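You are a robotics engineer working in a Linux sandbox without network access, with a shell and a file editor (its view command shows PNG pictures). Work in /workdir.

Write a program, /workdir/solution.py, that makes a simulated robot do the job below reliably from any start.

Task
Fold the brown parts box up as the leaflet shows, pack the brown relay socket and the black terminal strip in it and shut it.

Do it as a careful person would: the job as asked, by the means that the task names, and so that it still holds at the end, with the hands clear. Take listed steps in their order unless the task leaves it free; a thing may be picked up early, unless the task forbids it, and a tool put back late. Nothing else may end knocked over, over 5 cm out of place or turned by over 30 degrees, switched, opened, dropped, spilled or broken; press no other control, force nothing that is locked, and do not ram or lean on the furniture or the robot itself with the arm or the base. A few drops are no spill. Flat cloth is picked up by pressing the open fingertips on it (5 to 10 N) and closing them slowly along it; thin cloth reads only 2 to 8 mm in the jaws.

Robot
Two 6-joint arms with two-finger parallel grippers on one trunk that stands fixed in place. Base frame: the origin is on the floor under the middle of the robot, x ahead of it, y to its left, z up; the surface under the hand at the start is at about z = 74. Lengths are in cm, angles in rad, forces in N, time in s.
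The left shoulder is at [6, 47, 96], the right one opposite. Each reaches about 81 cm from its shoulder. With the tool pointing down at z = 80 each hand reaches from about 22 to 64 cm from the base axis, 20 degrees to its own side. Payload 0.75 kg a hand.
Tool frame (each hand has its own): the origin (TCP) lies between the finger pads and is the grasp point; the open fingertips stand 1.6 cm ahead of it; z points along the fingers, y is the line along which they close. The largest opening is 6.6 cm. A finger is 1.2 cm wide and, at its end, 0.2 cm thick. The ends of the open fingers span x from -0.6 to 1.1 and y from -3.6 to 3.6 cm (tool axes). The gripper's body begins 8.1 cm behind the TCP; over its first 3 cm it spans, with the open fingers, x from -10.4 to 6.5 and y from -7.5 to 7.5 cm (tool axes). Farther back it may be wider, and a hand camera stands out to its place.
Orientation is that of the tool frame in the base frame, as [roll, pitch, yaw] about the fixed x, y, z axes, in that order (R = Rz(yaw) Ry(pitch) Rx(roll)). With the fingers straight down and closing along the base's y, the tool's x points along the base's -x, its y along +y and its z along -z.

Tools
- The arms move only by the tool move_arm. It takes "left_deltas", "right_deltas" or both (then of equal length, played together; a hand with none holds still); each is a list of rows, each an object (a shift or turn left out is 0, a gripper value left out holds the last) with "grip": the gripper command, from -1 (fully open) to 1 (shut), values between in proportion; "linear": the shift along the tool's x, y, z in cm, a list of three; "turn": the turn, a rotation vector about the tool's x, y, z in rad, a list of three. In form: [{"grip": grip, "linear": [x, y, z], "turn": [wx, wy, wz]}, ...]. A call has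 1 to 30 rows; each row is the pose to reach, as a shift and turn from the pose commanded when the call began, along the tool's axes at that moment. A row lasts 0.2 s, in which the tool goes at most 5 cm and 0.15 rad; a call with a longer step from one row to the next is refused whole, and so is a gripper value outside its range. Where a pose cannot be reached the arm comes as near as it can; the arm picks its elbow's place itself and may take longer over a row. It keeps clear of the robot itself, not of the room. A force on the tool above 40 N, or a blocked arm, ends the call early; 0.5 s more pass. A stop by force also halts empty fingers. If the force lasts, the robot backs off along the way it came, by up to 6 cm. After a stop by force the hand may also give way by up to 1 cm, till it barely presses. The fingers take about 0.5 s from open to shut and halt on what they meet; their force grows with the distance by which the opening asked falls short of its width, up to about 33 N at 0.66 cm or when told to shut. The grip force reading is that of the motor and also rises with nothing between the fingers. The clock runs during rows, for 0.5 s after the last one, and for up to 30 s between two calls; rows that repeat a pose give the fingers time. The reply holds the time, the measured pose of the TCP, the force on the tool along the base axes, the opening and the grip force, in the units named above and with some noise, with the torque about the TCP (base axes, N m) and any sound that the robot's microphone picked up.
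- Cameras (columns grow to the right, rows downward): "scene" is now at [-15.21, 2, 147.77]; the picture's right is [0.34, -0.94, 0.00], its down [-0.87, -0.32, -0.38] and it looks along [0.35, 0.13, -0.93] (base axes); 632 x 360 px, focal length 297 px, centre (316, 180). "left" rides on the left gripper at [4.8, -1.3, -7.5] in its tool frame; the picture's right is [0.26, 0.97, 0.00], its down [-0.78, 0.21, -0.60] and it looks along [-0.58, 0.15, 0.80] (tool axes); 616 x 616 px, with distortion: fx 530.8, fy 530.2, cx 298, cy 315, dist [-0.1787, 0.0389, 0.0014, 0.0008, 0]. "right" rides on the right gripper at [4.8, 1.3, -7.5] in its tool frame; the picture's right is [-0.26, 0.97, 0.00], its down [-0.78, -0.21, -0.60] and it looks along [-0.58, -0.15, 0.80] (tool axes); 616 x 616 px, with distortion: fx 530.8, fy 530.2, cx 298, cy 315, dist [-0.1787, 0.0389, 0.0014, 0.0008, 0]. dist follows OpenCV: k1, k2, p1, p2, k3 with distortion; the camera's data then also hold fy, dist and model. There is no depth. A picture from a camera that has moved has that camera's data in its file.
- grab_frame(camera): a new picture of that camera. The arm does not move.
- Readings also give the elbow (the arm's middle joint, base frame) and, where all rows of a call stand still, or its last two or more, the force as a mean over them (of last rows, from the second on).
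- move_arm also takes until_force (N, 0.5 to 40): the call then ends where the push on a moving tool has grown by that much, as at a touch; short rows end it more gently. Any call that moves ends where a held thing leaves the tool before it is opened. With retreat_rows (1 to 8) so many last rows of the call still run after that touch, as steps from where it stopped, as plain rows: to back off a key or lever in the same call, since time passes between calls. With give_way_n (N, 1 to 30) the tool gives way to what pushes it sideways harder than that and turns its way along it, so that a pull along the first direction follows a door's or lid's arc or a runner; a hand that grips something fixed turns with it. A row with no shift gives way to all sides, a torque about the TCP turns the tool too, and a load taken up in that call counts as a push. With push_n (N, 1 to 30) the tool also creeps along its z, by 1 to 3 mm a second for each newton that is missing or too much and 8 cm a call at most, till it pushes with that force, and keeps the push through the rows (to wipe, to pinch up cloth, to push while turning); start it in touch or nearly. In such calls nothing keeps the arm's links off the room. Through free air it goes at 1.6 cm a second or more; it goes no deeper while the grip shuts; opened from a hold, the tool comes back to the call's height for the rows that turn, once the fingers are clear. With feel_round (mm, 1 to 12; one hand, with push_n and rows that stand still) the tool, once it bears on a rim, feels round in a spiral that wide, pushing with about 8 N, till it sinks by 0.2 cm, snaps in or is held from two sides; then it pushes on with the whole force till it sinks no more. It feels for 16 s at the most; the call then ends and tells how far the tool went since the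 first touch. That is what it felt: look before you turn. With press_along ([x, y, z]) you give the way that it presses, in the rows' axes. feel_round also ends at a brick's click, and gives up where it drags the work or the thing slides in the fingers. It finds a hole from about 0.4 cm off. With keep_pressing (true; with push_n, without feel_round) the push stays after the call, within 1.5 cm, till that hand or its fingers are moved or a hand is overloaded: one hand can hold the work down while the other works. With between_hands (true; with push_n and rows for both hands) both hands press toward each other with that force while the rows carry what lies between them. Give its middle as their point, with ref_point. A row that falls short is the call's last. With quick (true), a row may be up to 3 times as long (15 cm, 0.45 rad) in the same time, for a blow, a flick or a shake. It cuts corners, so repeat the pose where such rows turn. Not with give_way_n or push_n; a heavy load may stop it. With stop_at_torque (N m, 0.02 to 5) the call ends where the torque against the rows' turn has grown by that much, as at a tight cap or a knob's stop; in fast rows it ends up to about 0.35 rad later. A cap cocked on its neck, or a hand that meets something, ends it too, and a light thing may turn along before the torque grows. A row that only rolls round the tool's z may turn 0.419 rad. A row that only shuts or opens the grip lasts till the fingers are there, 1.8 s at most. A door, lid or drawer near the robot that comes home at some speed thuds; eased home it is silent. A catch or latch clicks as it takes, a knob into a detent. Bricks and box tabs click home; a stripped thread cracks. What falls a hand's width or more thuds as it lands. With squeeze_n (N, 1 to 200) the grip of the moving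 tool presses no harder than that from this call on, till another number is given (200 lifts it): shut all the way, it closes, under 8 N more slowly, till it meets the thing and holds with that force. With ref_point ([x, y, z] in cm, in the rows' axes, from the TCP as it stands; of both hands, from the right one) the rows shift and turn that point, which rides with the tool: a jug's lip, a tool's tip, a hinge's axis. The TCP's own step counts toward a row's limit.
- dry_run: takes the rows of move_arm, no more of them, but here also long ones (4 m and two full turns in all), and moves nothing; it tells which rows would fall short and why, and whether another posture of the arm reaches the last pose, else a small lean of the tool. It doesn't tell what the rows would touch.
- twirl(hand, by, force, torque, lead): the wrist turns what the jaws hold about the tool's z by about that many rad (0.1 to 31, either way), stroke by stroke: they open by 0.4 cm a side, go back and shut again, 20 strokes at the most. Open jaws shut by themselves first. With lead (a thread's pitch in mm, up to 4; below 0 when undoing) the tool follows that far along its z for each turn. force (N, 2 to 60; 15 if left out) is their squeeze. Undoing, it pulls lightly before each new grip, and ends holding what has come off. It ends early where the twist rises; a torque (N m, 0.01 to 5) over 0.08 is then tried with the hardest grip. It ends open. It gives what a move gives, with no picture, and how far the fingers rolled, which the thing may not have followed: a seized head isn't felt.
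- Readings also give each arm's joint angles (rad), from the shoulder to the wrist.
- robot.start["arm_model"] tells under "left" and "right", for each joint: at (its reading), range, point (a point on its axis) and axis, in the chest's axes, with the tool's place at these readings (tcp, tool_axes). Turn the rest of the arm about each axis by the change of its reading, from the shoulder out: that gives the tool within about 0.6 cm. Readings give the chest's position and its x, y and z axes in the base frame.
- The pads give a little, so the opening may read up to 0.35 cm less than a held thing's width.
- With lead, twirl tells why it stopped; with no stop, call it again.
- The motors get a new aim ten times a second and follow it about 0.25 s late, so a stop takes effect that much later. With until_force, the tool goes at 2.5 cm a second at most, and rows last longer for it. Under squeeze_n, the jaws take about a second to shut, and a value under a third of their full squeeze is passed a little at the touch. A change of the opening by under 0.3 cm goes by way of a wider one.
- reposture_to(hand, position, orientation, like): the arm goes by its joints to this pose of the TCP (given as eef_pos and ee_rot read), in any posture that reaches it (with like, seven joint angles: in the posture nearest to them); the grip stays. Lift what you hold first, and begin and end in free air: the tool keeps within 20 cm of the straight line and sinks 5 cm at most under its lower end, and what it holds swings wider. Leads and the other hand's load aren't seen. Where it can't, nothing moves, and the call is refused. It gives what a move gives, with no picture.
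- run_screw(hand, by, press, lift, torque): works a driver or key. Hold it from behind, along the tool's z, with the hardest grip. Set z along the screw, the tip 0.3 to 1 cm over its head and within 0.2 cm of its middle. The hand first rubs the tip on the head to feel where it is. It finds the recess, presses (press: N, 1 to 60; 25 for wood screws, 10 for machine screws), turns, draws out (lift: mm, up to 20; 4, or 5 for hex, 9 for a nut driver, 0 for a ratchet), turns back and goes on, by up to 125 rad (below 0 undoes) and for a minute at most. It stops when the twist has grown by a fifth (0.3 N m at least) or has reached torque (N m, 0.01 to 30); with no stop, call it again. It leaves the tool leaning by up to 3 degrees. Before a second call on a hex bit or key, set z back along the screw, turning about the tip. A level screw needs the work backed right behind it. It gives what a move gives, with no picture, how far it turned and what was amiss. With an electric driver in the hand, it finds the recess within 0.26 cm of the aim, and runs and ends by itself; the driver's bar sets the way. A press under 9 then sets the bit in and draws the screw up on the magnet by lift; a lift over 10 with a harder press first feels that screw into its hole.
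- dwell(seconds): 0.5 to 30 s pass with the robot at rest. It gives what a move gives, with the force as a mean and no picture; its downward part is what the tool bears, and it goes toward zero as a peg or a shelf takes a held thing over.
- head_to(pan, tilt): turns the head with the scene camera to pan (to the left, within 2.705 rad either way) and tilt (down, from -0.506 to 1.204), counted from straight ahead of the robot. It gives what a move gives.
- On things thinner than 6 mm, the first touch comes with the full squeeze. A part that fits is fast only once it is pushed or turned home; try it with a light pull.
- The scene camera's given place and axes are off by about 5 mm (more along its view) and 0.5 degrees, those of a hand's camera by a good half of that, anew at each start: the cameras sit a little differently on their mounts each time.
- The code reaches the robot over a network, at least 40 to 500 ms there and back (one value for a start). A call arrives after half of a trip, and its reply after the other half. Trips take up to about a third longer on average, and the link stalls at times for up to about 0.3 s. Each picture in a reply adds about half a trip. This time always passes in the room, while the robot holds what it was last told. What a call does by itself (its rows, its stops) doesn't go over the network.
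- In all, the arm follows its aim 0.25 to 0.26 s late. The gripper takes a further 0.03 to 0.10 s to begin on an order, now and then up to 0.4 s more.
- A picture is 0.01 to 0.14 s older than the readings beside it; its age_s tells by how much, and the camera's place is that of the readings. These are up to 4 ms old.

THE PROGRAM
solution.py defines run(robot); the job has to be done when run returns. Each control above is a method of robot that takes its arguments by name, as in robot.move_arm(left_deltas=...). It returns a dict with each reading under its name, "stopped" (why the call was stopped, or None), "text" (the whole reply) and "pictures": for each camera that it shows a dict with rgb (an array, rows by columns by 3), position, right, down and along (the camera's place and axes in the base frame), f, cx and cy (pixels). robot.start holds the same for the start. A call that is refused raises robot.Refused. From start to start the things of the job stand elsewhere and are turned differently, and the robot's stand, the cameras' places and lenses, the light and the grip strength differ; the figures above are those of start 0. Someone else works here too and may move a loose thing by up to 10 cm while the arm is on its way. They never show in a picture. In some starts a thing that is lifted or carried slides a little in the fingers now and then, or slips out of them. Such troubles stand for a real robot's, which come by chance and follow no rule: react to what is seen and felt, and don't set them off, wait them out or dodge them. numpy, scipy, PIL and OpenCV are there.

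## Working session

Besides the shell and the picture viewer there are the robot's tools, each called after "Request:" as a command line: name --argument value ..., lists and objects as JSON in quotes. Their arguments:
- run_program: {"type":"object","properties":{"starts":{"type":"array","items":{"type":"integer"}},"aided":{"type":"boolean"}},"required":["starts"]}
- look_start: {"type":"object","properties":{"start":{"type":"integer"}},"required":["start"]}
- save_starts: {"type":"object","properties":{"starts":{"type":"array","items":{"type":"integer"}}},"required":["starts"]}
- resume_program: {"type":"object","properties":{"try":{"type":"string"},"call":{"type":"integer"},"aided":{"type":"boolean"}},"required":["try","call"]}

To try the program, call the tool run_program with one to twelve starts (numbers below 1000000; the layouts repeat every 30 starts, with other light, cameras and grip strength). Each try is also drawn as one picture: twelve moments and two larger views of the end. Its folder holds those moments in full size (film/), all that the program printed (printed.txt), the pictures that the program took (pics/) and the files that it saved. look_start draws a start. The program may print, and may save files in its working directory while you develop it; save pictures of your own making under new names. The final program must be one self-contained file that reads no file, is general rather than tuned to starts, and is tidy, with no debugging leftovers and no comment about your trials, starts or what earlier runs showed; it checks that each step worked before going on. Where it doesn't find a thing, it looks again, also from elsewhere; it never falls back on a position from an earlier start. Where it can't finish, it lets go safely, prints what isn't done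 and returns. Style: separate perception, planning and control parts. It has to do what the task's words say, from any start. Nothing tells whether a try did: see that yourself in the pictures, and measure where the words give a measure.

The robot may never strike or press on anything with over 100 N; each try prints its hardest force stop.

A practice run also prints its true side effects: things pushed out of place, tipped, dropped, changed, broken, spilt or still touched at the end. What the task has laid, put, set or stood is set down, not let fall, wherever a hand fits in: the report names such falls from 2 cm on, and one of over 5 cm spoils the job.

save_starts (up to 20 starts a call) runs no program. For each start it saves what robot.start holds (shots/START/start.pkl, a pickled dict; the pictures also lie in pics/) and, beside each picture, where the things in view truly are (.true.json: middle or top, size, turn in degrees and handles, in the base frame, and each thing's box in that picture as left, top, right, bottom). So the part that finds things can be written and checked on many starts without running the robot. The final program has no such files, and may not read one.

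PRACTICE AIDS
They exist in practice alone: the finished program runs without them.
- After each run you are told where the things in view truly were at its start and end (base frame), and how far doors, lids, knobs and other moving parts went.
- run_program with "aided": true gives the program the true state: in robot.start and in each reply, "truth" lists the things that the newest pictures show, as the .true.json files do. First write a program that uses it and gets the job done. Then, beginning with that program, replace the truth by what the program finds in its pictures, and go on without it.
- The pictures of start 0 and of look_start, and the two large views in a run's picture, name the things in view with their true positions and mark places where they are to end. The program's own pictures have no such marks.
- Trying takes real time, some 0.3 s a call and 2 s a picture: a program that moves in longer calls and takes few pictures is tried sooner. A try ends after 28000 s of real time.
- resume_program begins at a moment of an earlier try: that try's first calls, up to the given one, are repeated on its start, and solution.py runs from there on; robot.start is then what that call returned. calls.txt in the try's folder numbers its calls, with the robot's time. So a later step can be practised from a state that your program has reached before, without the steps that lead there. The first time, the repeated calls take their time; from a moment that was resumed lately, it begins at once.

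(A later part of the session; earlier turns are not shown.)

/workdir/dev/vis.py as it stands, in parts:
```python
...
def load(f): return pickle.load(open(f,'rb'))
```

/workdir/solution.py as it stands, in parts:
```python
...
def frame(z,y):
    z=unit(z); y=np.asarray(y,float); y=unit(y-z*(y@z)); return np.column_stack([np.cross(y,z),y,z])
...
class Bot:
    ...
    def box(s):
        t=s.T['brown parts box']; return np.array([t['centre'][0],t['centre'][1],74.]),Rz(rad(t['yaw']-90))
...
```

View /workdir/tmp/m0.png

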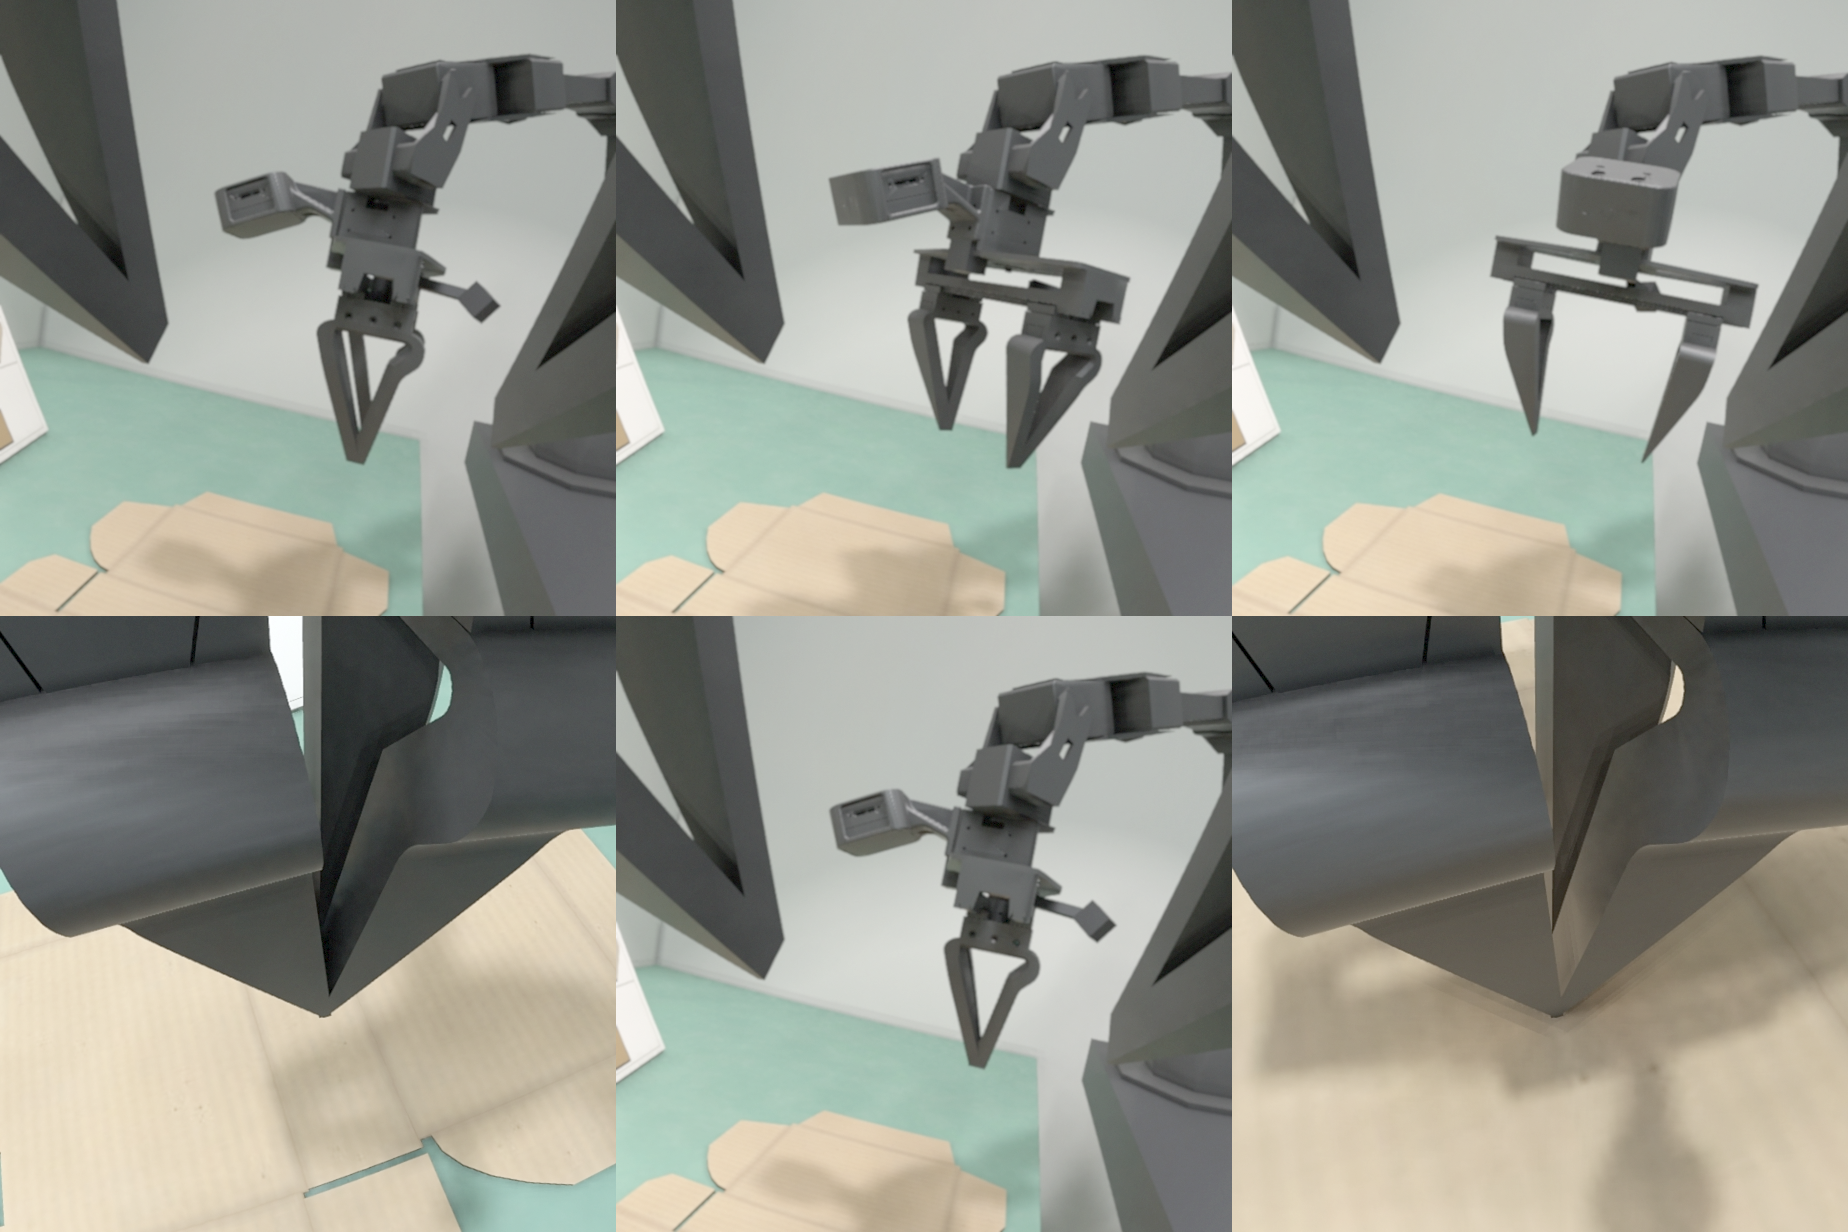

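View /workdir/runs/012_start24/film.png

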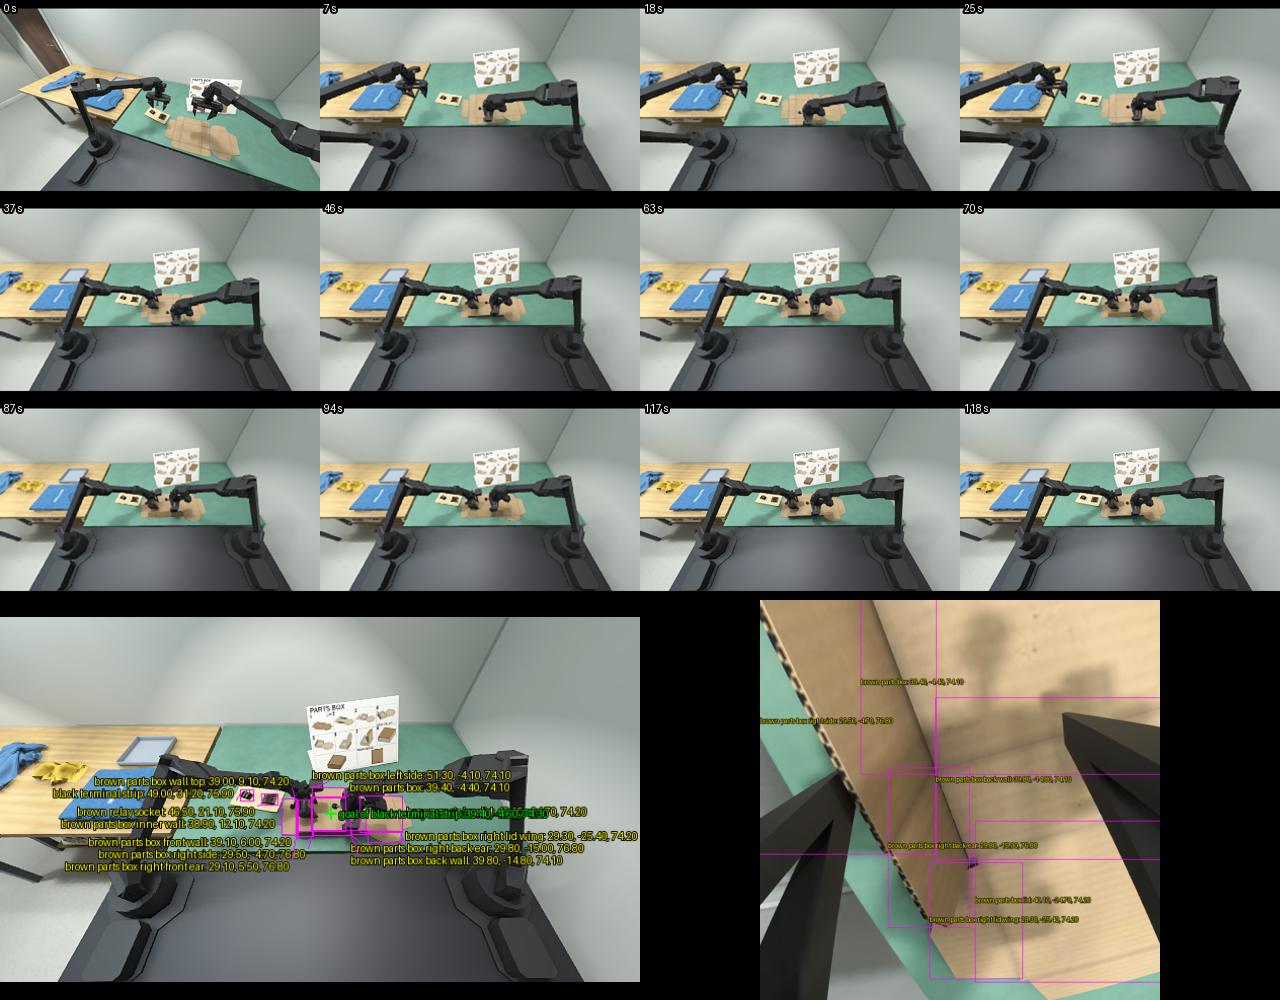

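```bash
cd /workdir; cat > dev/lay.py <<'E'
import json,numpy as np,cv2,pickle
names=set()
ims=[]
for n in range(30):
    T={t['name']:t for c in('scene','right','left') for t in json.load(open(f'/workdir/shots/{n}/pics/000_{c}.true.json'))['things']}
    names|={k for k in T if not k.startswith('brown parts box')}
    S=3.0; im=np.full((270,360,3),255,np.uint8)
    px=lambda p:(int(180-S*p[1]),int(270-S*p[0]))
    cv2.line(im,px((17.5,60)),px((17.5,-60)),(0,0,0),1)
    for x in range(20,90,10): cv2.line(im,px((x,60)),px((x,-60)),(230,230,230),1)
    for y in range(-50,60,10): cv2.line(im,px((17.5,y)),px((90,y)),(230,230,230) if y else (180,180,180),1)
    for k,t in T.items():
        if 'size' not in t or 'centre' not in t: continue
        a=np.radians(t['yaw']); R=np.array([[np.cos(a),-np.sin(a)],[np.sin(a),np.cos(a)]]); c=np.array(t['centre'][:2])
        if k=='brown parts box':
            H=[(19.45,9),(13.3,9),(13.3,14.8),(-13.3,14.8),(-13.3,9),(-19,13.45),(-25,13.45),(-27,8.5),(-32.1,7.1)]; H=H+[(u,-w) for u,w in H[::-1]]
            P=[c+R@[w,-u] for u,w in H]
        else: P=[c+R@(np.array(s)*t['size'][:2])/2 for s in((1,1),(1,-1),(-1,-1),(-1,1))]
        cv2.polylines(im,[np.array([px(p) for p in P])],True,(200,0,0) if 'box' in k else (0,0,200),1)
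    cv2.putText(im,str(n),(3,16),0,0.6,(0,0,0),2); ims.append(im)
    lf=[(k,t['centre'],t['yaw'],t['size']) for k,t in T.items() if 'leaf' in k]
    if n<3: print(lf)
print(names)
cv2.imwrite('/workdir/tmp/s.png',np.vstack([np.hstack(ims[i:i+5]) for i in range(0,30,5)]))
E
python3 dev/lay.py; python3 -c "
import pickle,numpy as np
s=pickle.load(open('/workdir/shots/24/start.pkl','rb'));m=s['arm_model']['left']
for k in m: print(k,m[k])"
```

```text
[]
[]
[('box leaflet', [62.7, -15.3, 87.3], -84.0, [42.0, 19.3, 26.5])]
{'brown relay socket', 'folded blue t-shirt', 'black terminal strip', 'order board', 'box leaflet'}
at [0.70965, 0.16371, 0.0, 1.64113, -0.00017, 1.35926, 0.70564]
range [[-3.05433, 3.05433], [-1.81514, 1.22173], [0.0, 0.0], [0.03491, 3.10669], [-3.05433, 3.05433], [-1.8326, 2.19911], [-3.05433, 3.05433]]
point [[6.0, 47.0, -4.8], [6.0, 47.0, 0.0], [6.0, 47.0, 0.0], [14.17, 39.98, 28.63], [28.92, 27.31, 23.99], [36.3, 20.97, 21.67], [36.12, 21.12, 11.2]]
axis [[0.0, 0.0, -1.0], [0.6516, 0.7585, 0.0], [0.0, 0.0, 0.0], [0.6516, 0.7585, 0.0], [-0.7379, 0.6338, 0.232], [0.6516, 0.7585, 0.0001], [0.0171, -0.0148, 0.9997]]
slides [False, False, False, False, False, False, False]
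tcp [35.97, 21.26, 1.7]
tool_axes [[-0.9999, 0.0032, 0.0163], [0.0034, 0.9999, 0.0147], [-0.0163, 0.0148, -0.9998]]
```

View /workdir/tmp/s.png

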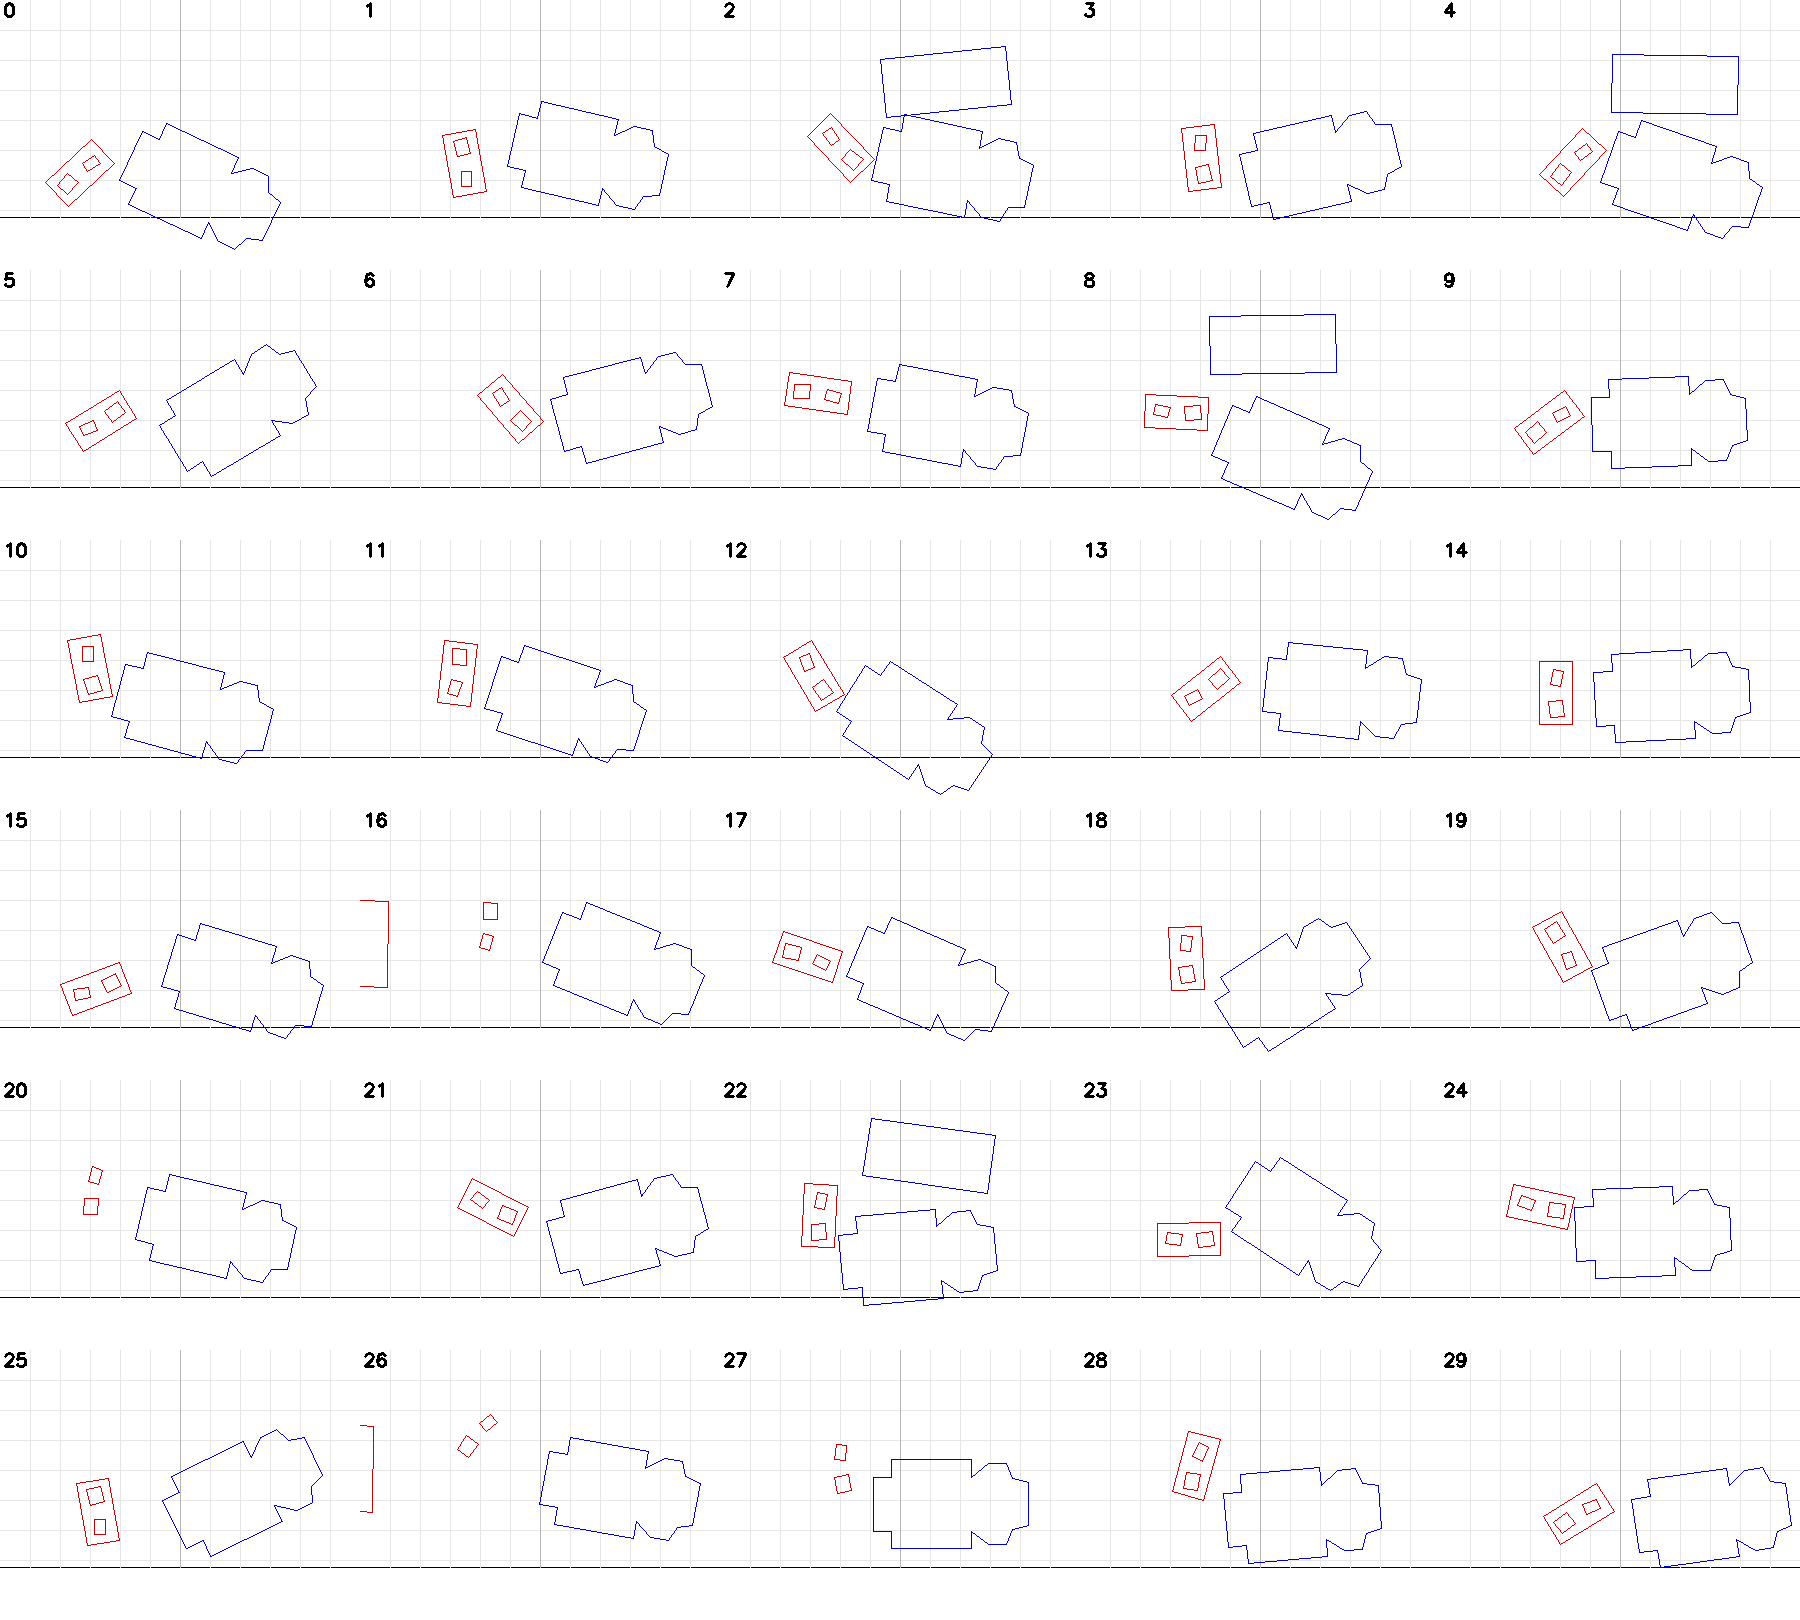

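```bash
cd /workdir
mkdir -p src; cat > src/a_base.py <<'E'
import math

import cv2
import numpy as np
from scipy import ndimage
from scipy.optimize import least_squares
from scipy.spatial.transform import Rotation

# ======================================================================
# Geometry (cm, N, s; angles of folds and leans in degrees)
# ======================================================================

UP = np.array([0.0, 0.0, 1.0])
NONE = np.zeros(3)
TABLE = 74.0
CARD = 0.3
OPEN = 6.6


def unit(v):
    v = np.asarray(v, float)
    return v / np.linalg.norm(v)


def sin(deg):
    return math.sin(math.radians(deg))


def cos(deg):
    return math.cos(math.radians(deg))


def wrap(deg, period=360.0):
    return (deg + period / 2) % period - period / 2


def rodrigues(axis, rad):
    x, y, z = axis
    c, s = math.cos(rad), math.sin(rad)
    k = 1 - c
    return np.array([[c + x * x * k, x * y * k - z * s, x * z * k + y * s],
                     [y * x * k + z * s, c + y * y * k, y * z * k - x * s],
                     [z * x * k - y * s, z * y * k + x * s, c + z * z * k]])


def turn(axis, deg):
    return rodrigues(axis, math.radians(deg))


def exp_rot(v):
    angle = math.sqrt(v[0] ** 2 + v[1] ** 2 + v[2] ** 2)
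    return rodrigues(np.asarray(v) / angle, angle) if angle > 1e-9 else np.eye(3)


def log_rot(rot):
    return Rotation.from_matrix(rot).as_rotvec()


def nearest_rot(matrix):
    u, _, v = np.linalg.svd(matrix)
    return u @ v


def upright(x_axis):
    """Tool orientation with the fingers straight down and the tool's x along x_axis."""
    x = unit([x_axis[0], x_axis[1], 0.0])
    return np.column_stack([x, np.cross(-UP, x), -UP])


def leaned(rot, toward, deg):
    """rot with the gripper's body leaned by deg toward a horizontal direction."""
    return turn(unit(np.cross(UP, toward)), deg) @ rot


def _panels():
    """The blank: name -> (parent, point on the crease, outward direction, outline).

    Its frame lies in the middle of the base: u points to the front wall, w = z x u.
    """
    def strip(u0, w0, u1, w1):
        return [(u0, -w0), (u1, -w1), (u1, w1), (u0, w0)]

    panels = {
        'base': (None, None, None, strip(-7.7, 9.15, 7.65, 9.15)),
        'front': ('base', (7.65, 0), (1, 0), strip(7.65, 9.25, 13.15, 9.25)),
        'top': ('front', (13.15, 0), (1, 0), strip(13.15, 9.1, 13.8, 9.0)),
        'inner': ('top', (13.8, 0), (1, 0), strip(13.8, 8.95, 19.25, 8.7)),
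        'back': ('base', (-7.7, 0), (-1, 0), strip(-7.7, 9.25, -13.2, 9.25)),
        'lid': ('back', (-13.2, 0), (-1, 0), strip(-13.2, 8.6, -27.4, 8.6)),
        'flap': ('lid', (-27.4, 0), (-1, 0), strip(-27.4, 8.35, -32.1, 7.05)),
    }
    ear = [(7.3, 9.5), (13.3, 9.5), (13.3, 13.55), (11.3, 14.55), (7.3, 14.55)]
    wing = [(-13.7, 8.6), (-14.25, 10.1), (-15.25, 11.35), (-16.85, 12.55), (-18.9, 13.45),
            (-24.9, 13.45), (-26.65, 8.6)]
    for s in (1, -1):
        panels['side', s] = ('base', (0, 9.15 * s), (0, s),
                             [(-7.3, 9.15 * s), (7.3, 9.15 * s), (7.3, 14.8 * s), (-7.3, 14.8 * s)])
        panels['wing', s] = ('lid', (0, 8.6 * s), (0, s), [(u, w * s) for u, w in wing])
        for e in (1, -1):
            panels['ear', s, e] = (('side', s), (7.3 * e, 0), (e, 0), [(u * e, w * s) for u, w in ear])
    return panels


PANELS = _panels()
NEAR, FAR = 1, -1      # sign of w
FRONT, BACK = 1, -1    # sign of u


class Box:
    """Where the box lies and how far each crease is folded."""

    def __init__(self, x, y, heading, folds=None):
        self.x, self.y, self.heading = float(x), float(y), float(heading)
        self.folds = dict(folds) if folds else {name: 0.0 for name in PANELS if name != 'base'}
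        self.rot = turn(UP, self.heading)
        self.U, self.W = self.rot[:, 0], self.rot[:, 1]
        self.origin = np.array([self.x, self.y, TABLE])

    def placed(self, x, y, heading):
        return Box(x, y, heading, self.folds)

    def folded(self, folds):
        return Box(self.x, self.y, self.heading, {**self.folds, **folds})

    def at(self, u, w, z):
        return self.origin + self.rot @ np.array([u, w, z], float)

    def frames(self):
        """For each panel (rot, shift) from flat coordinates (z = 0 in mid card) to the base frame."""
        frames = {'base': (self.rot, self.origin + CARD / 2 * UP)}
        for name, (parent, point, out, _) in PANELS.items():
            if parent:
                rot, shift = frames[parent]
                fold = turn((out[1], -out[0], 0), self.folds[name])
                pivot = np.array([point[0], point[1], 0.0])
                frames[name] = (rot @ fold, shift + rot @ (pivot - fold @ pivot))
        return frames

    def point(self, panel, u, w, z=0.0):
        rot, shift = self.frames()[panel]
        return rot @ np.array([u, w, z], float) + shift


JOINTS = [0, 1, 3, 4, 5, 6]


class Kinematics:
    def __init__(self, model, chest):
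        self.home = np.array(model['at'])[JOINTS]
        self.limits = np.array(model['range'])[JOINTS]
        self.points = np.array(model['point'])[JOINTS] + chest
        self.axes = np.array([unit(model['axis'][j]) for j in JOINTS])
        self.tcp = np.array(model['tcp']) + chest
        self.tool = nearest_rot(np.array(model['tool_axes']).T)
        self.shoulder = self.points[1]

    def chain(self, q):
        """TCP, tool orientation, and the joints' axes and places."""
        rot, shift, axes, points = np.eye(3), np.zeros(3), [], []
        for axis, point, angle in zip(self.axes, self.points, q - self.home):
            axes.append(rot @ axis)
            points.append(rot @ point + shift)
            step = rodrigues(axis, angle)
            shift = shift + rot @ (point - step @ point)
            rot = rot @ step
        return rot @ self.tcp + shift, rot @ self.tool, np.array(axes), np.array(points)

    def forward(self, q):
        pos, rot, axes, points = self.chain(q)
        return pos, rot, np.vstack([np.cross(axes, pos - points).T, axes.T])

    def inverse(self, pos, rot, q):
        """Joint angles near q for a pose, and whether they reach it."""
        q = np.array(q, float)
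        weight = np.array([1, 1, 1, 20, 20, 20.0])
        for _ in range(40):
            p, r, jac = self.forward(q)
            error = np.r_[pos - p, log_rot(rot @ r.T)] * weight
            if np.linalg.norm(error) < 2e-3:
                break
            jac = jac * weight[:, None]
            step = np.linalg.solve(jac.T @ jac + 0.3 * np.eye(6), jac.T @ error)
            q = np.clip(q + step * min(1, 0.4 / np.abs(step).max()), *self.limits.T)
        return q, np.linalg.norm(error) < 0.05 and q[2] > 0.15
E
cat > src/c_control.py <<'E'


# ======================================================================
# Control
# ======================================================================

class Trouble(Exception):
    """A step did not go as it should."""


class Way:
    """A waypoint: TCP pose, opening, and the force that the fingertips are to exert there."""

    def __init__(self, pos, rot, gap, force=NONE):
        self.pos, self.rot, self.gap, self.force = np.asarray(pos, float), rot, gap, force

    def but(self, shift=NONE, gap=None, force=None):
        return Way(self.pos + shift, self.rot, self.gap if gap is None else gap,
                   self.force if force is None else force)

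    def tip(self, toward=None):
        return self.pos + tip_offset(self.rot, self.gap, toward)

    def turned(self, pivot, rot):
        return Way(pivot + rot @ (self.pos - pivot), rot @ self.rot, self.gap, self.force)


def tip_offset(rot, gap, toward=None):
    """From the TCP to the tip of the finger on the side `toward` (None: midway between the tips)."""
    side = 0.0 if toward is None else np.sign(rot[:, 1] @ toward)
    return rot @ np.array([0.27, side * gap / 2, 1.6])


def tip_at(point, rot, gap, toward=None, force=NONE):
    return Way(point - tip_offset(rot, gap, toward), rot, gap, force)


def interpolate(start, ways, step):
    rows = []
    for way in ways:
        spin = log_rot(start.rot.T @ way.rot)
        count = max(1, math.ceil(max(np.linalg.norm(way.pos - start.pos) / step, np.linalg.norm(spin) / 0.125,
                                     abs(way.gap - start.gap) / 2.2) - 1e-6))
        for t in np.arange(1, count + 1) / count:
            rows.append(Way(start.pos + t * (way.pos - start.pos), start.rot @ exp_rot(t * spin),
                            start.gap + t * (way.gap - start.gap), start.force + t * (way.force - start.force)))
        start = way
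    return rows


class Arm:
    """One arm. Its commands lead the wanted pose by the joints' friction and by the wanted force."""

    FRICTION_LOW = np.array([-3, -16, -9, -4, -4, -6]) * 1e-3
    FRICTION_HIGH = np.array([3, 9, 10, 4, 2, 6]) * 1e-3
    STIFFNESS = np.array([85, 220, 220, 25, 55, 10]) * 100.0   # N cm / rad

    def __init__(self, body, name):
        self.body, self.name = body, name
        self.kin = Kinematics(body.reading['arm_model'][name], np.array([0, 0, 96.0]))
        self.way = Way(NONE, np.eye(3), OPEN)
        self.resync()

    def read(self, key):
        return self.body.reading[f'{self.name}_{key}']

    def measured(self):
        return Way(self.read('eef_pos'), Rotation.from_euler('xyz', self.read('ee_rot')).as_matrix(),
                   self.read('finger_gap'))

    def measured_joints(self):
        now = self.measured()
        return self.kin.inverse(now.pos, now.rot, np.array(self.read('joint angles'))[JOINTS])[0]

    def resync(self):
        self.way = self.measured().but(gap=self.way.gap)
        self.command = (self.way.pos, self.way.rot)
        self.q = self.measured_joints()
        self.lead = np.zeros(6)

    def solve(self, rows):
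        """Joint angles along rows, or None if one of them is out of reach."""
        q, path = self.q, []
        for way in rows:
            q, reached = self.kin.inverse(way.pos, way.rot, q)
            if not reached:
                return None
            path.append(q)
        return path

    def deltas(self, rows, joints):
        pos0, rot0 = self.command
        deltas = []
        for way, q in zip(rows, joints):
            self.lead = np.clip(self.lead + 3 * (q - self.q), self.FRICTION_LOW, self.FRICTION_HIGH)
            jac = self.kin.forward(q)[2]
            torque = jac[:3].T @ way.force + jac[3:].T @ np.cross(1.6 * way.rot[:, 2], way.force)
            aim = np.clip(q + self.lead + torque / self.STIFFNESS, *self.kin.limits.T)
            pos, rot, _ = self.kin.forward(aim)
            deltas.append({'grip': float(np.clip(1 - 2 * way.gap / OPEN, -1, 1)),
                           'linear': (rot0.T @ (pos - pos0)).tolist(), 'turn': log_rot(rot0.T @ rot).tolist()})
            self.command, self.way, self.q = (pos, rot), way, q
        return deltas

    def go(self, *ways, step=3.5, rest=0, **options):
        rows = interpolate(self.way, ways, step)
        self.body.play({self: rows + rows[-1:] * rest}, **options)

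    def settle(self, tolerance=0.15):
        """Take out what the joints' friction has left of the way."""
        for _ in range(2):
            if np.linalg.norm(self.measured().pos - self.way.pos) < tolerance:
                return
            miss = self.q - self.measured_joints()
            lead = np.where(miss > 0, np.maximum(self.lead + miss, 0.8 * self.FRICTION_HIGH),
                            np.minimum(self.lead + miss, 0.8 * self.FRICTION_LOW))
            self.lead = np.where(np.abs(miss) < 0.0008, self.lead, lead)
            self.go(self.way)

    def press(self, way, force, **options):
        """Come down on what lies at way and bear on it with that force."""
        self.go(way.but(force=-force * UP), step=0.5, rest=1, **options)
        height = self.measured().pos[2] - way.pos[2]
        if abs(height) > 0.15:
            self.go(self.way.but(shift=height * UP))
        return height


class Body:
    """The robot with both arms; plays rows and keeps the last readings."""

    def __init__(self, robot):
        self.robot, self.reading = robot, robot.start
        self.left, self.right = Arm(self, 'left'), Arm(self, 'right')

    def play(self, rows, **options):
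        count = max(len(r) for r in rows.values())
        rows = {arm: r + r[-1:] * (count - len(r)) for arm, r in rows.items()}
        joints = {arm: arm.solve(r) for arm, r in rows.items()}
        for arm in rows:
            if joints[arm] is None:
                raise Trouble(f'the {arm.name} hand cannot reach')
        for k in range(0, count, 30):
            deltas = {f'{arm.name}_deltas': arm.deltas(rows[arm][k:k + 30], joints[arm][k:k + 30]) for arm in rows}
            self.reading = self.robot.move_arm(**deltas, **options)
            if self.reading['stopped'] or 'out of reach' in self.reading['text']:
                for arm in rows:
                    arm.resync()
                raise Trouble(f'a move ended early: {self.reading["stopped"] or "out of reach"}')

    def both(self, left, right, step=3.5, **options):
        self.play({self.left: interpolate(self.left.way, left, step),
                   self.right: interpolate(self.right.way, right, step)}, **options)

    def wait(self, seconds):
        self.reading = self.robot.dwell(seconds=seconds)
E
cat > dev/wrap.py <<'E'


# ---------------- development harness (not part of the final program) ----------------
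import pickle, base64, json, time as _time
np.set_printoptions(precision=2, suppress=True, linewidth=200)
FAKE = False
RESUME = None
TN = {'right side': ('side', 1), 'left side': ('side', -1), 'right front ear': ('ear', 1, 1), 'left front ear': ('ear', -1, 1),
      'right back ear': ('ear', 1, -1), 'left back ear': ('ear', -1, -1), 'front wall': 'front', 'wall top': 'top', 'inner wall': 'inner',
      'back wall': 'back', 'lid': 'lid', 'right lid wing': ('wing', 1), 'left lid wing': ('wing', -1), 'lid flap': 'flap'}
def short(k):
    return k[:2] if isinstance(k, str) else k[0][0] + 'NF'[k[1] < 0] + ('fb'[k[2] < 0] if len(k) > 2 else '')
class Spy:
    def __init__(s, robot):
        s.r = robot; s.start = robot.start; s.n = 0; s.T = {}; s.k = 0; s.Refused = robot.Refused; s.t = 0; s.take(robot.start); s.fresh = {}
    def take(s, r):
        t = r.get('truth'); t = t['things'] if isinstance(t, dict) else t or []
        s.fresh = {x['name']: x for x in t}; s.T.update(s.fresh)
    def __getattr__(s, name):
        f = getattr(s.r, name)
        def call(**kw):
            r = f(**kw); s.n += 1; s.t = r.get('t', s.t)
            if name == 'grab_frame': s.take(r)
            else:
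                s.last = r
                extra = [l for l in r['text'].split('\n') if l and not l.startswith(('t:', 'left_', 'right_', 'chest', 'head', 'truth')) and 'joints allow' not in l]
                if extra and name == 'move_arm': print(f'  >>[{s.n}]', ' | '.join(extra)[:250])
            return r
        return call
    def true_box(s, old=None):
        t = s.T['brown parts box']; b = Box(t['centre'][0], t['centre'][1], t['yaw'] - 90, old.folds if old else None)
        b.heading = wrap(b.heading)
        for n, x in s.fresh.items():
            if n[16:] in TN: b.folds[TN[n[16:]]] = x['now']
        return b
    def snap(s, cam, tag, old=None):
        r = s.grab_frame(camera=cam); s.k += 1
        if FAKE: return old
        pickle.dump({'pic': r['pictures'][cam], 'truth': list(s.fresh.values()), 'tag': tag, 'cam': cam, 'all': s.T,
                     'read': {k: v for k, v in s.last.items() if k not in ('pictures', 'truth')}}, open(f'p{s.k:03d}.pkl', 'wb'))
        b = s.true_box(old); seen = {TN.get(n[16:]) for n in s.fresh}; t = s.T['brown parts box']
        print(f'#{s.k} t{s.t:.0f} {tag}: ({b.x:.1f},{b.y:.1f},{b.heading:.0f}' + (f',tilt{t["tilt"]}' if t['tilt'] else '') + ')',
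              ' '.join(f'{short(k)}={v:.0f}' for k, v in b.folds.items() if abs(v) > 1.5 and k in seen))
        return b
def rep(arm, tag=''):
    m = arm.measured()
    print(f"  {tag} {arm.name[0]} e{m.pos - arm.way.pos} r{np.degrees(log_rot(m.rot @ arm.way.rot.T)).round(1)} F{arm.read('wrist_force')} g{m.gap}")
def save_state(job, stage):
    spy = job.body.robot; job.body.robot = None; rd = job.body.reading
    job.body.reading = {k: v for k, v in rd.items() if k not in ('pictures', 'truth')}
    st = dump_state(job)
    job.body.robot = spy; job.body.reading = rd
    if not FAKE: pickle.dump((st, stage, spy.n, spy.T, spy.k), open(f'state_{stage}.pkl', 'wb'))
    print(f'== {stage} call {spy.n} t{spy.t:.0f}')
def dump_state(job):
    import io
    class P(pickle.Pickler):
        def reducer_override(s, o):
            if isinstance(o, type) and globals().get(o.__name__) is o and o.__module__ == Box.__module__: return eval, (o.__name__,)
            return NotImplemented
    f = io.BytesIO(); P(f).dump(job); return f.getvalue()
def load_state(robot):
    import io
    class U(pickle.Unpickler):
        def find_class(s, m, n):
            return (lambda name: globals()[name]) if n == 'eval' else super().find_class(m, n)
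    st, stage, n, T, k = pickle.loads(base64.b64decode(RESUME))
    job = U(io.BytesIO(st)).load(); spy = Spy(robot); spy.T = T; spy.k = k; spy.n = n; spy.last = job.body.reading; job.body.robot = spy
    return job, stage
E
cat > dev/mk.py <<'E'
# build solution.py: mk.py file... [resume=RUN:stage]
import sys,glob,base64,pickle
fs=[a for a in sys.argv[1:] if '=' not in a]; s=''.join(open(f).read() for f in fs)
for a in sys.argv[1:]:
    if a.startswith('resume='):
        run,stage=a[7:].split(':'); d=glob.glob(f'/workdir/runs/{run}*')[0]; raw=open(f'{d}/state_{stage}.pkl','rb').read()
        s+=f'\nRESUME={base64.b64encode(raw)!r}\n'; print('resume',d.split('/')[-1],'call',pickle.loads(raw)[2])
open('/workdir/solution.py','w').write(s)
E
cat > dev/dry.py <<'E'
# offline stand-in: arm follows exactly; catches crashes, unreachable poses, near collisions
import sys,pickle,json,numpy as np,os,io,contextlib
src=open('/workdir/solution.py').read(); G={'__name__':'sol'}; exec(src,G); G['RESUME']=None
from scipy.spatial.transform import Rotation as Rot
G['Arm'].STIFFNESS=G['Arm'].STIFFNESS*1e6; G['Arm'].FRICTION_LOW=G['Arm'].FRICTION_HIGH=np.zeros(6)
n=sys.argv[1]; os.makedirs('/workdir/tmp/dry',exist_ok=True); os.chdir('/workdir/tmp/dry')
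BOX={'rail':((-2,2),(-7.5,7.5),(-10.5,-7.8)),'motor':((-2.6,2.6),(-3.4,3.4),(-23,-10.5)),'cam':((4,6.5),(-2.4,2.4),(-9.4,-7)),'stalk':((2,5),(-1.8,1.8),(-10.2,-8.8)),'d405':((-11,-7),(-2.5,2.5),(-14,-9.4)),'brk':((-7,-2.5),(-1.5,1.5),(-14.5,-12))}
def grid(b): return np.stack(np.meshgrid(*[np.linspace(a,c,max(2,int((c-a)/1.5)+1)) for a,c in b]),-1).reshape(-1,3)
PTS={k:grid(b) for k,b in BOX.items()}; NAMES=np.concatenate([[k]*len(v) for k,v in PTS.items()]); ALL=np.vstack(list(PTS.values()))
def fing(g):
    return np.array([[x,s*y,1.6-d] for d in np.arange(0,9.5,1.0) for s in(1,-1) for x in(-.15-.41*min(d,7),.7+.26*min(d,7)) for y in(g/2+.07*d,g/2+.2+.43*min(d,6))])
def sdf(P,b):
    b=np.array(b); d=np.abs(P-b.mean(1))-(b[:,1]-b[:,0])/2; return np.linalg.norm(np.maximum(d,0),axis=1)+np.minimum(d.max(1),0)
FOOT=float(os.environ.get('FOOT',52))
class Fake:
    class Refused(Exception): pass
    def __init__(s):
        s.start=pickle.load(open(f'/workdir/shots/{n}/start.pkl','rb'))
        T={t['name']:t for c in('scene','right','left') for t in json.load(open(f'/workdir/shots/{n}/pics/000_{c}.true.json'))['things']}
        s.start['truth']=list(T.values()); s.cur=dict(s.start); s.K={h:G['Kinematics'](s.start['arm_model'][h],np.array([0,0,96.])) for h in('left','right')}; s.calls=0
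        s.st={h:(np.array(s.cur[h+'_eef_pos']),Rot.from_euler('xyz',s.cur[h+'_ee_rot']).as_matrix(),6.6,np.array(s.cur[h+'_joint angles'])[G['JOINTS']]) for h in s.K}
    def check(s,hs):
        out={}
        def note(k,d,names):
            i=d.argmin(); k=k+':'+names[i]
            if d[i]<out.get(k,9): out[k]=d[i]
        W={}
        for h,(p,R,g,q) in s.st.items():
            F=fing(g); J=s.K[h].chain(q)[3]; arm=np.linspace(J[3]+(J[3]-J[4])*1.5,J[4],12)
            W[h]=(np.vstack([np.vstack([ALL,F])@R.T+p,arm]),np.r_[NAMES,['finger']*len(F),['arm']*12],np.r_[np.zeros(len(ALL)+len(F)),np.full(12,3.5)])
        for h in hs:
            P,N,r=W[h]; o='left' if h=='right' else 'right'; p,R,g,q=s.st[o]; Q=(P-p)@R; nf=N!='finger'
            for k,b in BOX.items(): note(f'{h[0]}~{k}',sdf(Q,b)-r,N)
            note(f'{h[0]}~fing',np.linalg.norm(P[:,None]-W[o][0][W[o][1]=='finger'],axis=2).min(1)-r,N)
            note(f'{h[0]}~arm',np.linalg.norm(P[:,None]-W[o][0][W[o][1]=='arm'],axis=2).min(1)-r-3.5,N)
            note(h[0]+'~plat',sdf(P,((-50,17.5),(-70,70),(78,84)))-r,N); note(h[0]+'~table',(P[:,2]-74-r)[nf],N[nf])
            note(h[0]+'~leaf',np.where(P[:,2]<102,(FOOT+(P[:,2]-74)*19.3/26.5-P[:,0])*.81,9)-r,N)
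            job=G.get('JOB')
            if job and job.box:
                for k,(rot,sh) in job.box.frames().items():
                    if abs(rot[2,2])>0.999 and sh[2]<74.3: continue
                    O=np.array(G['PANELS'][k][3]); b=((O[:,0].min(),O[:,0].max()),(O[:,1].min(),O[:,1].max()),(-.15,.15))
                    note(f'{h[0]}~{G["short"](k)}',(sdf((P-sh)@rot,b)-r)[nf],N[nf])
        return out
    def move_arm(s,**kw):
        s.cur=dict(s.cur,text='',stopped=None); s.calls+=1; hs=[h for h in s.K if h+'_deltas' in kw]; S0=dict(s.st); worst={}
        for i in range(len(kw[hs[0]+'_deltas'])):
            for h in hs:
                r=kw[h+'_deltas'][i]; p0,R0=S0[h][:2]; pp,RR,_,q=s.st[h]
                p=p0+R0@r['linear'];R=R0@G['exp_rot'](r['turn']); q,ok=s.K[h].inverse(p,R,q)
                assert i<30 and np.linalg.norm(p-pp)<=5 and np.linalg.norm(G['log_rot'](RR.T@R))<=0.15,('step',np.linalg.norm(p-pp))
                s.st[h]=(p,R,(1-r['grip'])*3.3,q)
            for k,v in s.check(hs).items(): worst[k]=min(v,worst.get(k,9))
        for h in hs:
            p,R,g,q=s.st[h]; s.cur[h+'_eef_pos']=list(p);s.cur[h+'_ee_rot']=list(Rot.from_matrix(R).as_euler('xyz'));s.cur[h+'_joint angles']=list(np.insert(q,2,0)); s.cur[h+'_finger_gap']=round(g,2)
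        bad=sorted([(v,k) for k,v in worst.items() if v<float(os.environ.get('TOL',1.5))])[:4]
        if bad:
            f=sys._getframe(); names=[]
            while f:
                if f.f_globals is G and f.f_code.co_name not in('call','play','go','run','<lambda>'): names.append(f'{f.f_code.co_name}')
                f=f.f_back
            print('!!',s.calls,'<'.join(names[:2]),' '.join(f'{k}={v:.1f}' for v,k in bad))
        s.cur['t']=round(s.cur['t']+0.2*(i+1)+0.65,1); return s.cur
    def grab_frame(s,camera): return dict(s.start,t=s.cur['t'])
    def head_to(s,**k): return dict(s.cur,text='')
    def dwell(s,seconds): s.cur=dict(s.cur,t=s.cur['t']+seconds); return s.cur
f=Fake(); G['FAKE']=True
o=io.StringIO()
try:
    with contextlib.redirect_stdout(o): G['run'](f)
    end=f"dry ok t {f.cur['t']} calls {f.calls}"
except Exception:
    import traceback; end=''.join(l for l in traceback.format_exc().splitlines(True) if 'File' in l or not l.startswith(' '))[-600:]
print('\n'.join(l for l in o.getvalue().split('\n') if l.startswith(('!!','==')) or len(sys.argv)>2)); print(end)
E
cat > dev/x1.py <<'E'


class Job:
    def __init__(s, robot):
        s.body = Body(robot); s.box = robot.true_box(); s.y = -15.0
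    def see(s, tag, cam='scene'):
        s.box = s.body.robot.snap(cam, tag, s.box)
    def hold_way(s, arm, u, w, lean, gap=4.5):
        b = s.box; e = 1 if arm is s.body.left else -1
        return tip_at(b.at(u, w, CARD + 0.3 * sin(lean)), leaned(upright(b.U), e * b.U, lean), gap)
    def hold(s, arm, u, w, lean, gap=4.5, force=15):
        way = s.hold_way(arm, u, w, lean, gap)
        arm.go(way.but(8 * UP), way.but(0.8 * UP)); arm.settle(0.3); arm.press(way, force)
    def lift(s, arm, by=9):
        arm.go(arm.way.but(0.6 * UP, force=NONE), arm.way.but(by * UP, force=NONE))
    def drag(s, arm, x, y, heading):
        b = s.box; goal = b.placed(x, y, heading); way = arm.way
        end = way.turned(b.origin, goal.rot @ b.rot.T).but(goal.origin - b.origin)
        pull = 0.4 * abs(way.force[2]) * unit(end.pos - way.pos)
        arm.go(way.but(force=way.force + pull), end.but(force=way.force + pull), end.but(force=way.force + pull), end, step=1.5)
        s.box = goal; rep(arm, 'drag')
    def side(s, side, dwell):
        b, R = s.box, s.body.right; out = side * b.W; u0 = -4.0
        rot = leaned(leaned(upright(b.U), -b.U, 8), out, 10)
        def at(r, z, force=NONE): return tip_at(b.at(u0, side * (9.15 + r), z), rot, OPEN, out, force)
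        def edge(a, depth, preload):
            along = cos(a) * out + sin(a) * UP
            return at(5.65 * cos(a), max(0, 5.65 * sin(a) - depth), -preload * along - 3 * UP * (a == 0))
        R.go(at(6.5, 9), at(6.5, 0.8)); R.settle(0.25); h = R.press(at(6.5, 0), 5); rep(R, f'down {h:.2f}')
        R.go(edge(0, 0, 8), edge(0, 0, 8), *[edge(a, 0, 8) for a in range(3, 43, 4)], step=0.4); rep(R, 'scoop'); s.see('scoop', 'right')
        R.go(at(7, 3), at(6.8, 0.5), step=1.5); R.settle(0.25); s.see('again', 'right')
        def face(a):
            across = -sin(a) * out + cos(a) * UP
            return at(4.1 * cos(a) + 0.15 * sin(a), 4.1 * sin(a) + 0.15 - 0.15 * cos(a), 4 * across)
        R.go(at(5.4, 0.4), *[edge(a, 1.3, 2).but(force=3 * (-sin(a) * out + cos(a) * UP) - 2 * out) for a in range(20, 80, 8)], *[face(a) for a in range(85, 176, 10)], step=1.0)
        R.go(R.way.but(force=-10 * UP)); rep(R, 'flat'); s.see('flat', 'right')
        if dwell: s.body.wait(dwell)
        R.go(*[face(a).but(force=NONE) for a in range(160, 89, -15)], at(3, 5), at(3.5, 8))
        s.box.folds['side', side] = 88; s.see('side', 'right')
    def ear(s, side, end, dwell):
        b = s.box; arm = s.body.left if end == FRONT else s.body.right; out = side * b.W
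        rot = leaned(upright(b.U), end * b.U, 35 if end == FRONT else 15); z = 3.0
        def at(du, w_in, w_out, z=z): return tip_at(b.at(end * (7.3 + du), side * (9.15 + w_in), z), rot, w_out - w_in, -out)
        start = at(3.6, 4.0, 4.0)
        arm.go(start.but(6 * UP), start)
        arc = [at(3.8 * cos(a), -3.8 * sin(a), min(3.0, 6.5 - 3.8 * sin(a))) for a in range(0, 136, 15)]
        arm.go(*arc, step=1.0); rep(arm, 'round'); s.see('round', arm.name)
        arm.go(at(-3.6, -1.5, 1.2), at(-3.8, -0.15, -0.15), step=1.0, rest=2); rep(arm, 'pinch'); s.see('pinch', arm.name)
        if dwell: s.body.wait(dwell)
        arm.go(at(-3.8, -2, 1.5), at(-3.8, -3.5, 2), at(-3.8, -3.5, 2, 9))
        s.box.folds['ear', side, end] = 88; s.see('ear', arm.name)

    def a_place(s):
        L, R = s.body.left, s.body.right
        s.body.robot.head_to(pan=0, tilt=0.9)
        L.go(Way([30, 25, 98], upright([0, 1, 0]), 4.5))
        s.hold(R, 0, 0, 0, OPEN, 12); s.drag(R, 34.5, s.y, 90); s.lift(R); R.go(R.way.but([5, -12, 3])); s.see('placed')
    def b_far(s):
        L, R = s.body.left, s.body.right
        s.hold(L, 5, 1.2, 35); s.side(FAR, 0)
    def c_near(s):
        L, R = s.body.left, s.body.right
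        s.drag(L, 40.5, s.y, 90); s.lift(L, 1); s.see('shift'); s.hold(L, 5, -1.2, 35); s.side(NEAR, 10)
    def d_back_ears(s):
        L, R = s.body.left, s.body.right
        s.ear(NEAR, BACK, 0); s.drag(L, 34.5, s.y, 90); s.see('shift'); s.ear(FAR, BACK, 5)
    def e_front_ears(s):
        L, R = s.body.left, s.body.right
        s.lift(L); L.go(L.way.but(6 * s.box.U)); s.see('swap'); s.hold(R, -3, 0, 15, OPEN)
        s.ear(FAR, FRONT, 3); s.drag(R, 40, s.y, 90); s.see('shift'); s.ear(NEAR, FRONT, 3); s.see('ears')


def run(robot):
    global JOB
    stages = [k for k in sorted(vars(Job)) if k[1] == '_' and k[0] != '_']
    if RESUME:
        JOB, first = load_state(robot); stages = stages[stages.index(first):]
    else:
        JOB = Job(Spy(robot))
    for k in stages:
        save_state(JOB, k)
        if k[0] > LAST: break
        getattr(JOB, k)()
    else: save_state(JOB, 'end')
LAST = 'z'
E
python3 dev/mk.py src/a_base.py src/c_control.py dev/wrap.py dev/x1.py; time python3 dev/dry.py 24
```

```text
== a_place call 0 t0
== b_far call 8 t14
!! 10 press<side r~leaf:finger=1.3
!! 12 side<b_far r~leaf:finger=1.3
== c_near call 21 t35
!! 18 hold<c_near l~cam:d405=1.2
!! 21 press<side r~plat:rail=1.4
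!! 23 side<c_near r~plat:rail=1.2
== d_back_ears call 38 t67
== e_front_ears call 55 t91
!! 42 ear<e_front_ears l~eFf:cam=1.0
!! 43 ear<e_front_ears l~eFf:cam=0.9
!! 47 ear<e_front_ears l~eNf:cam=1.0
!! 48 ear<e_front_ears l~eNf:cam=0.9
== end call 79 t123
dry ok t 122.7 calls 48
real	0m4.238s
user	0m3.559s
sys	0m0.608s
```

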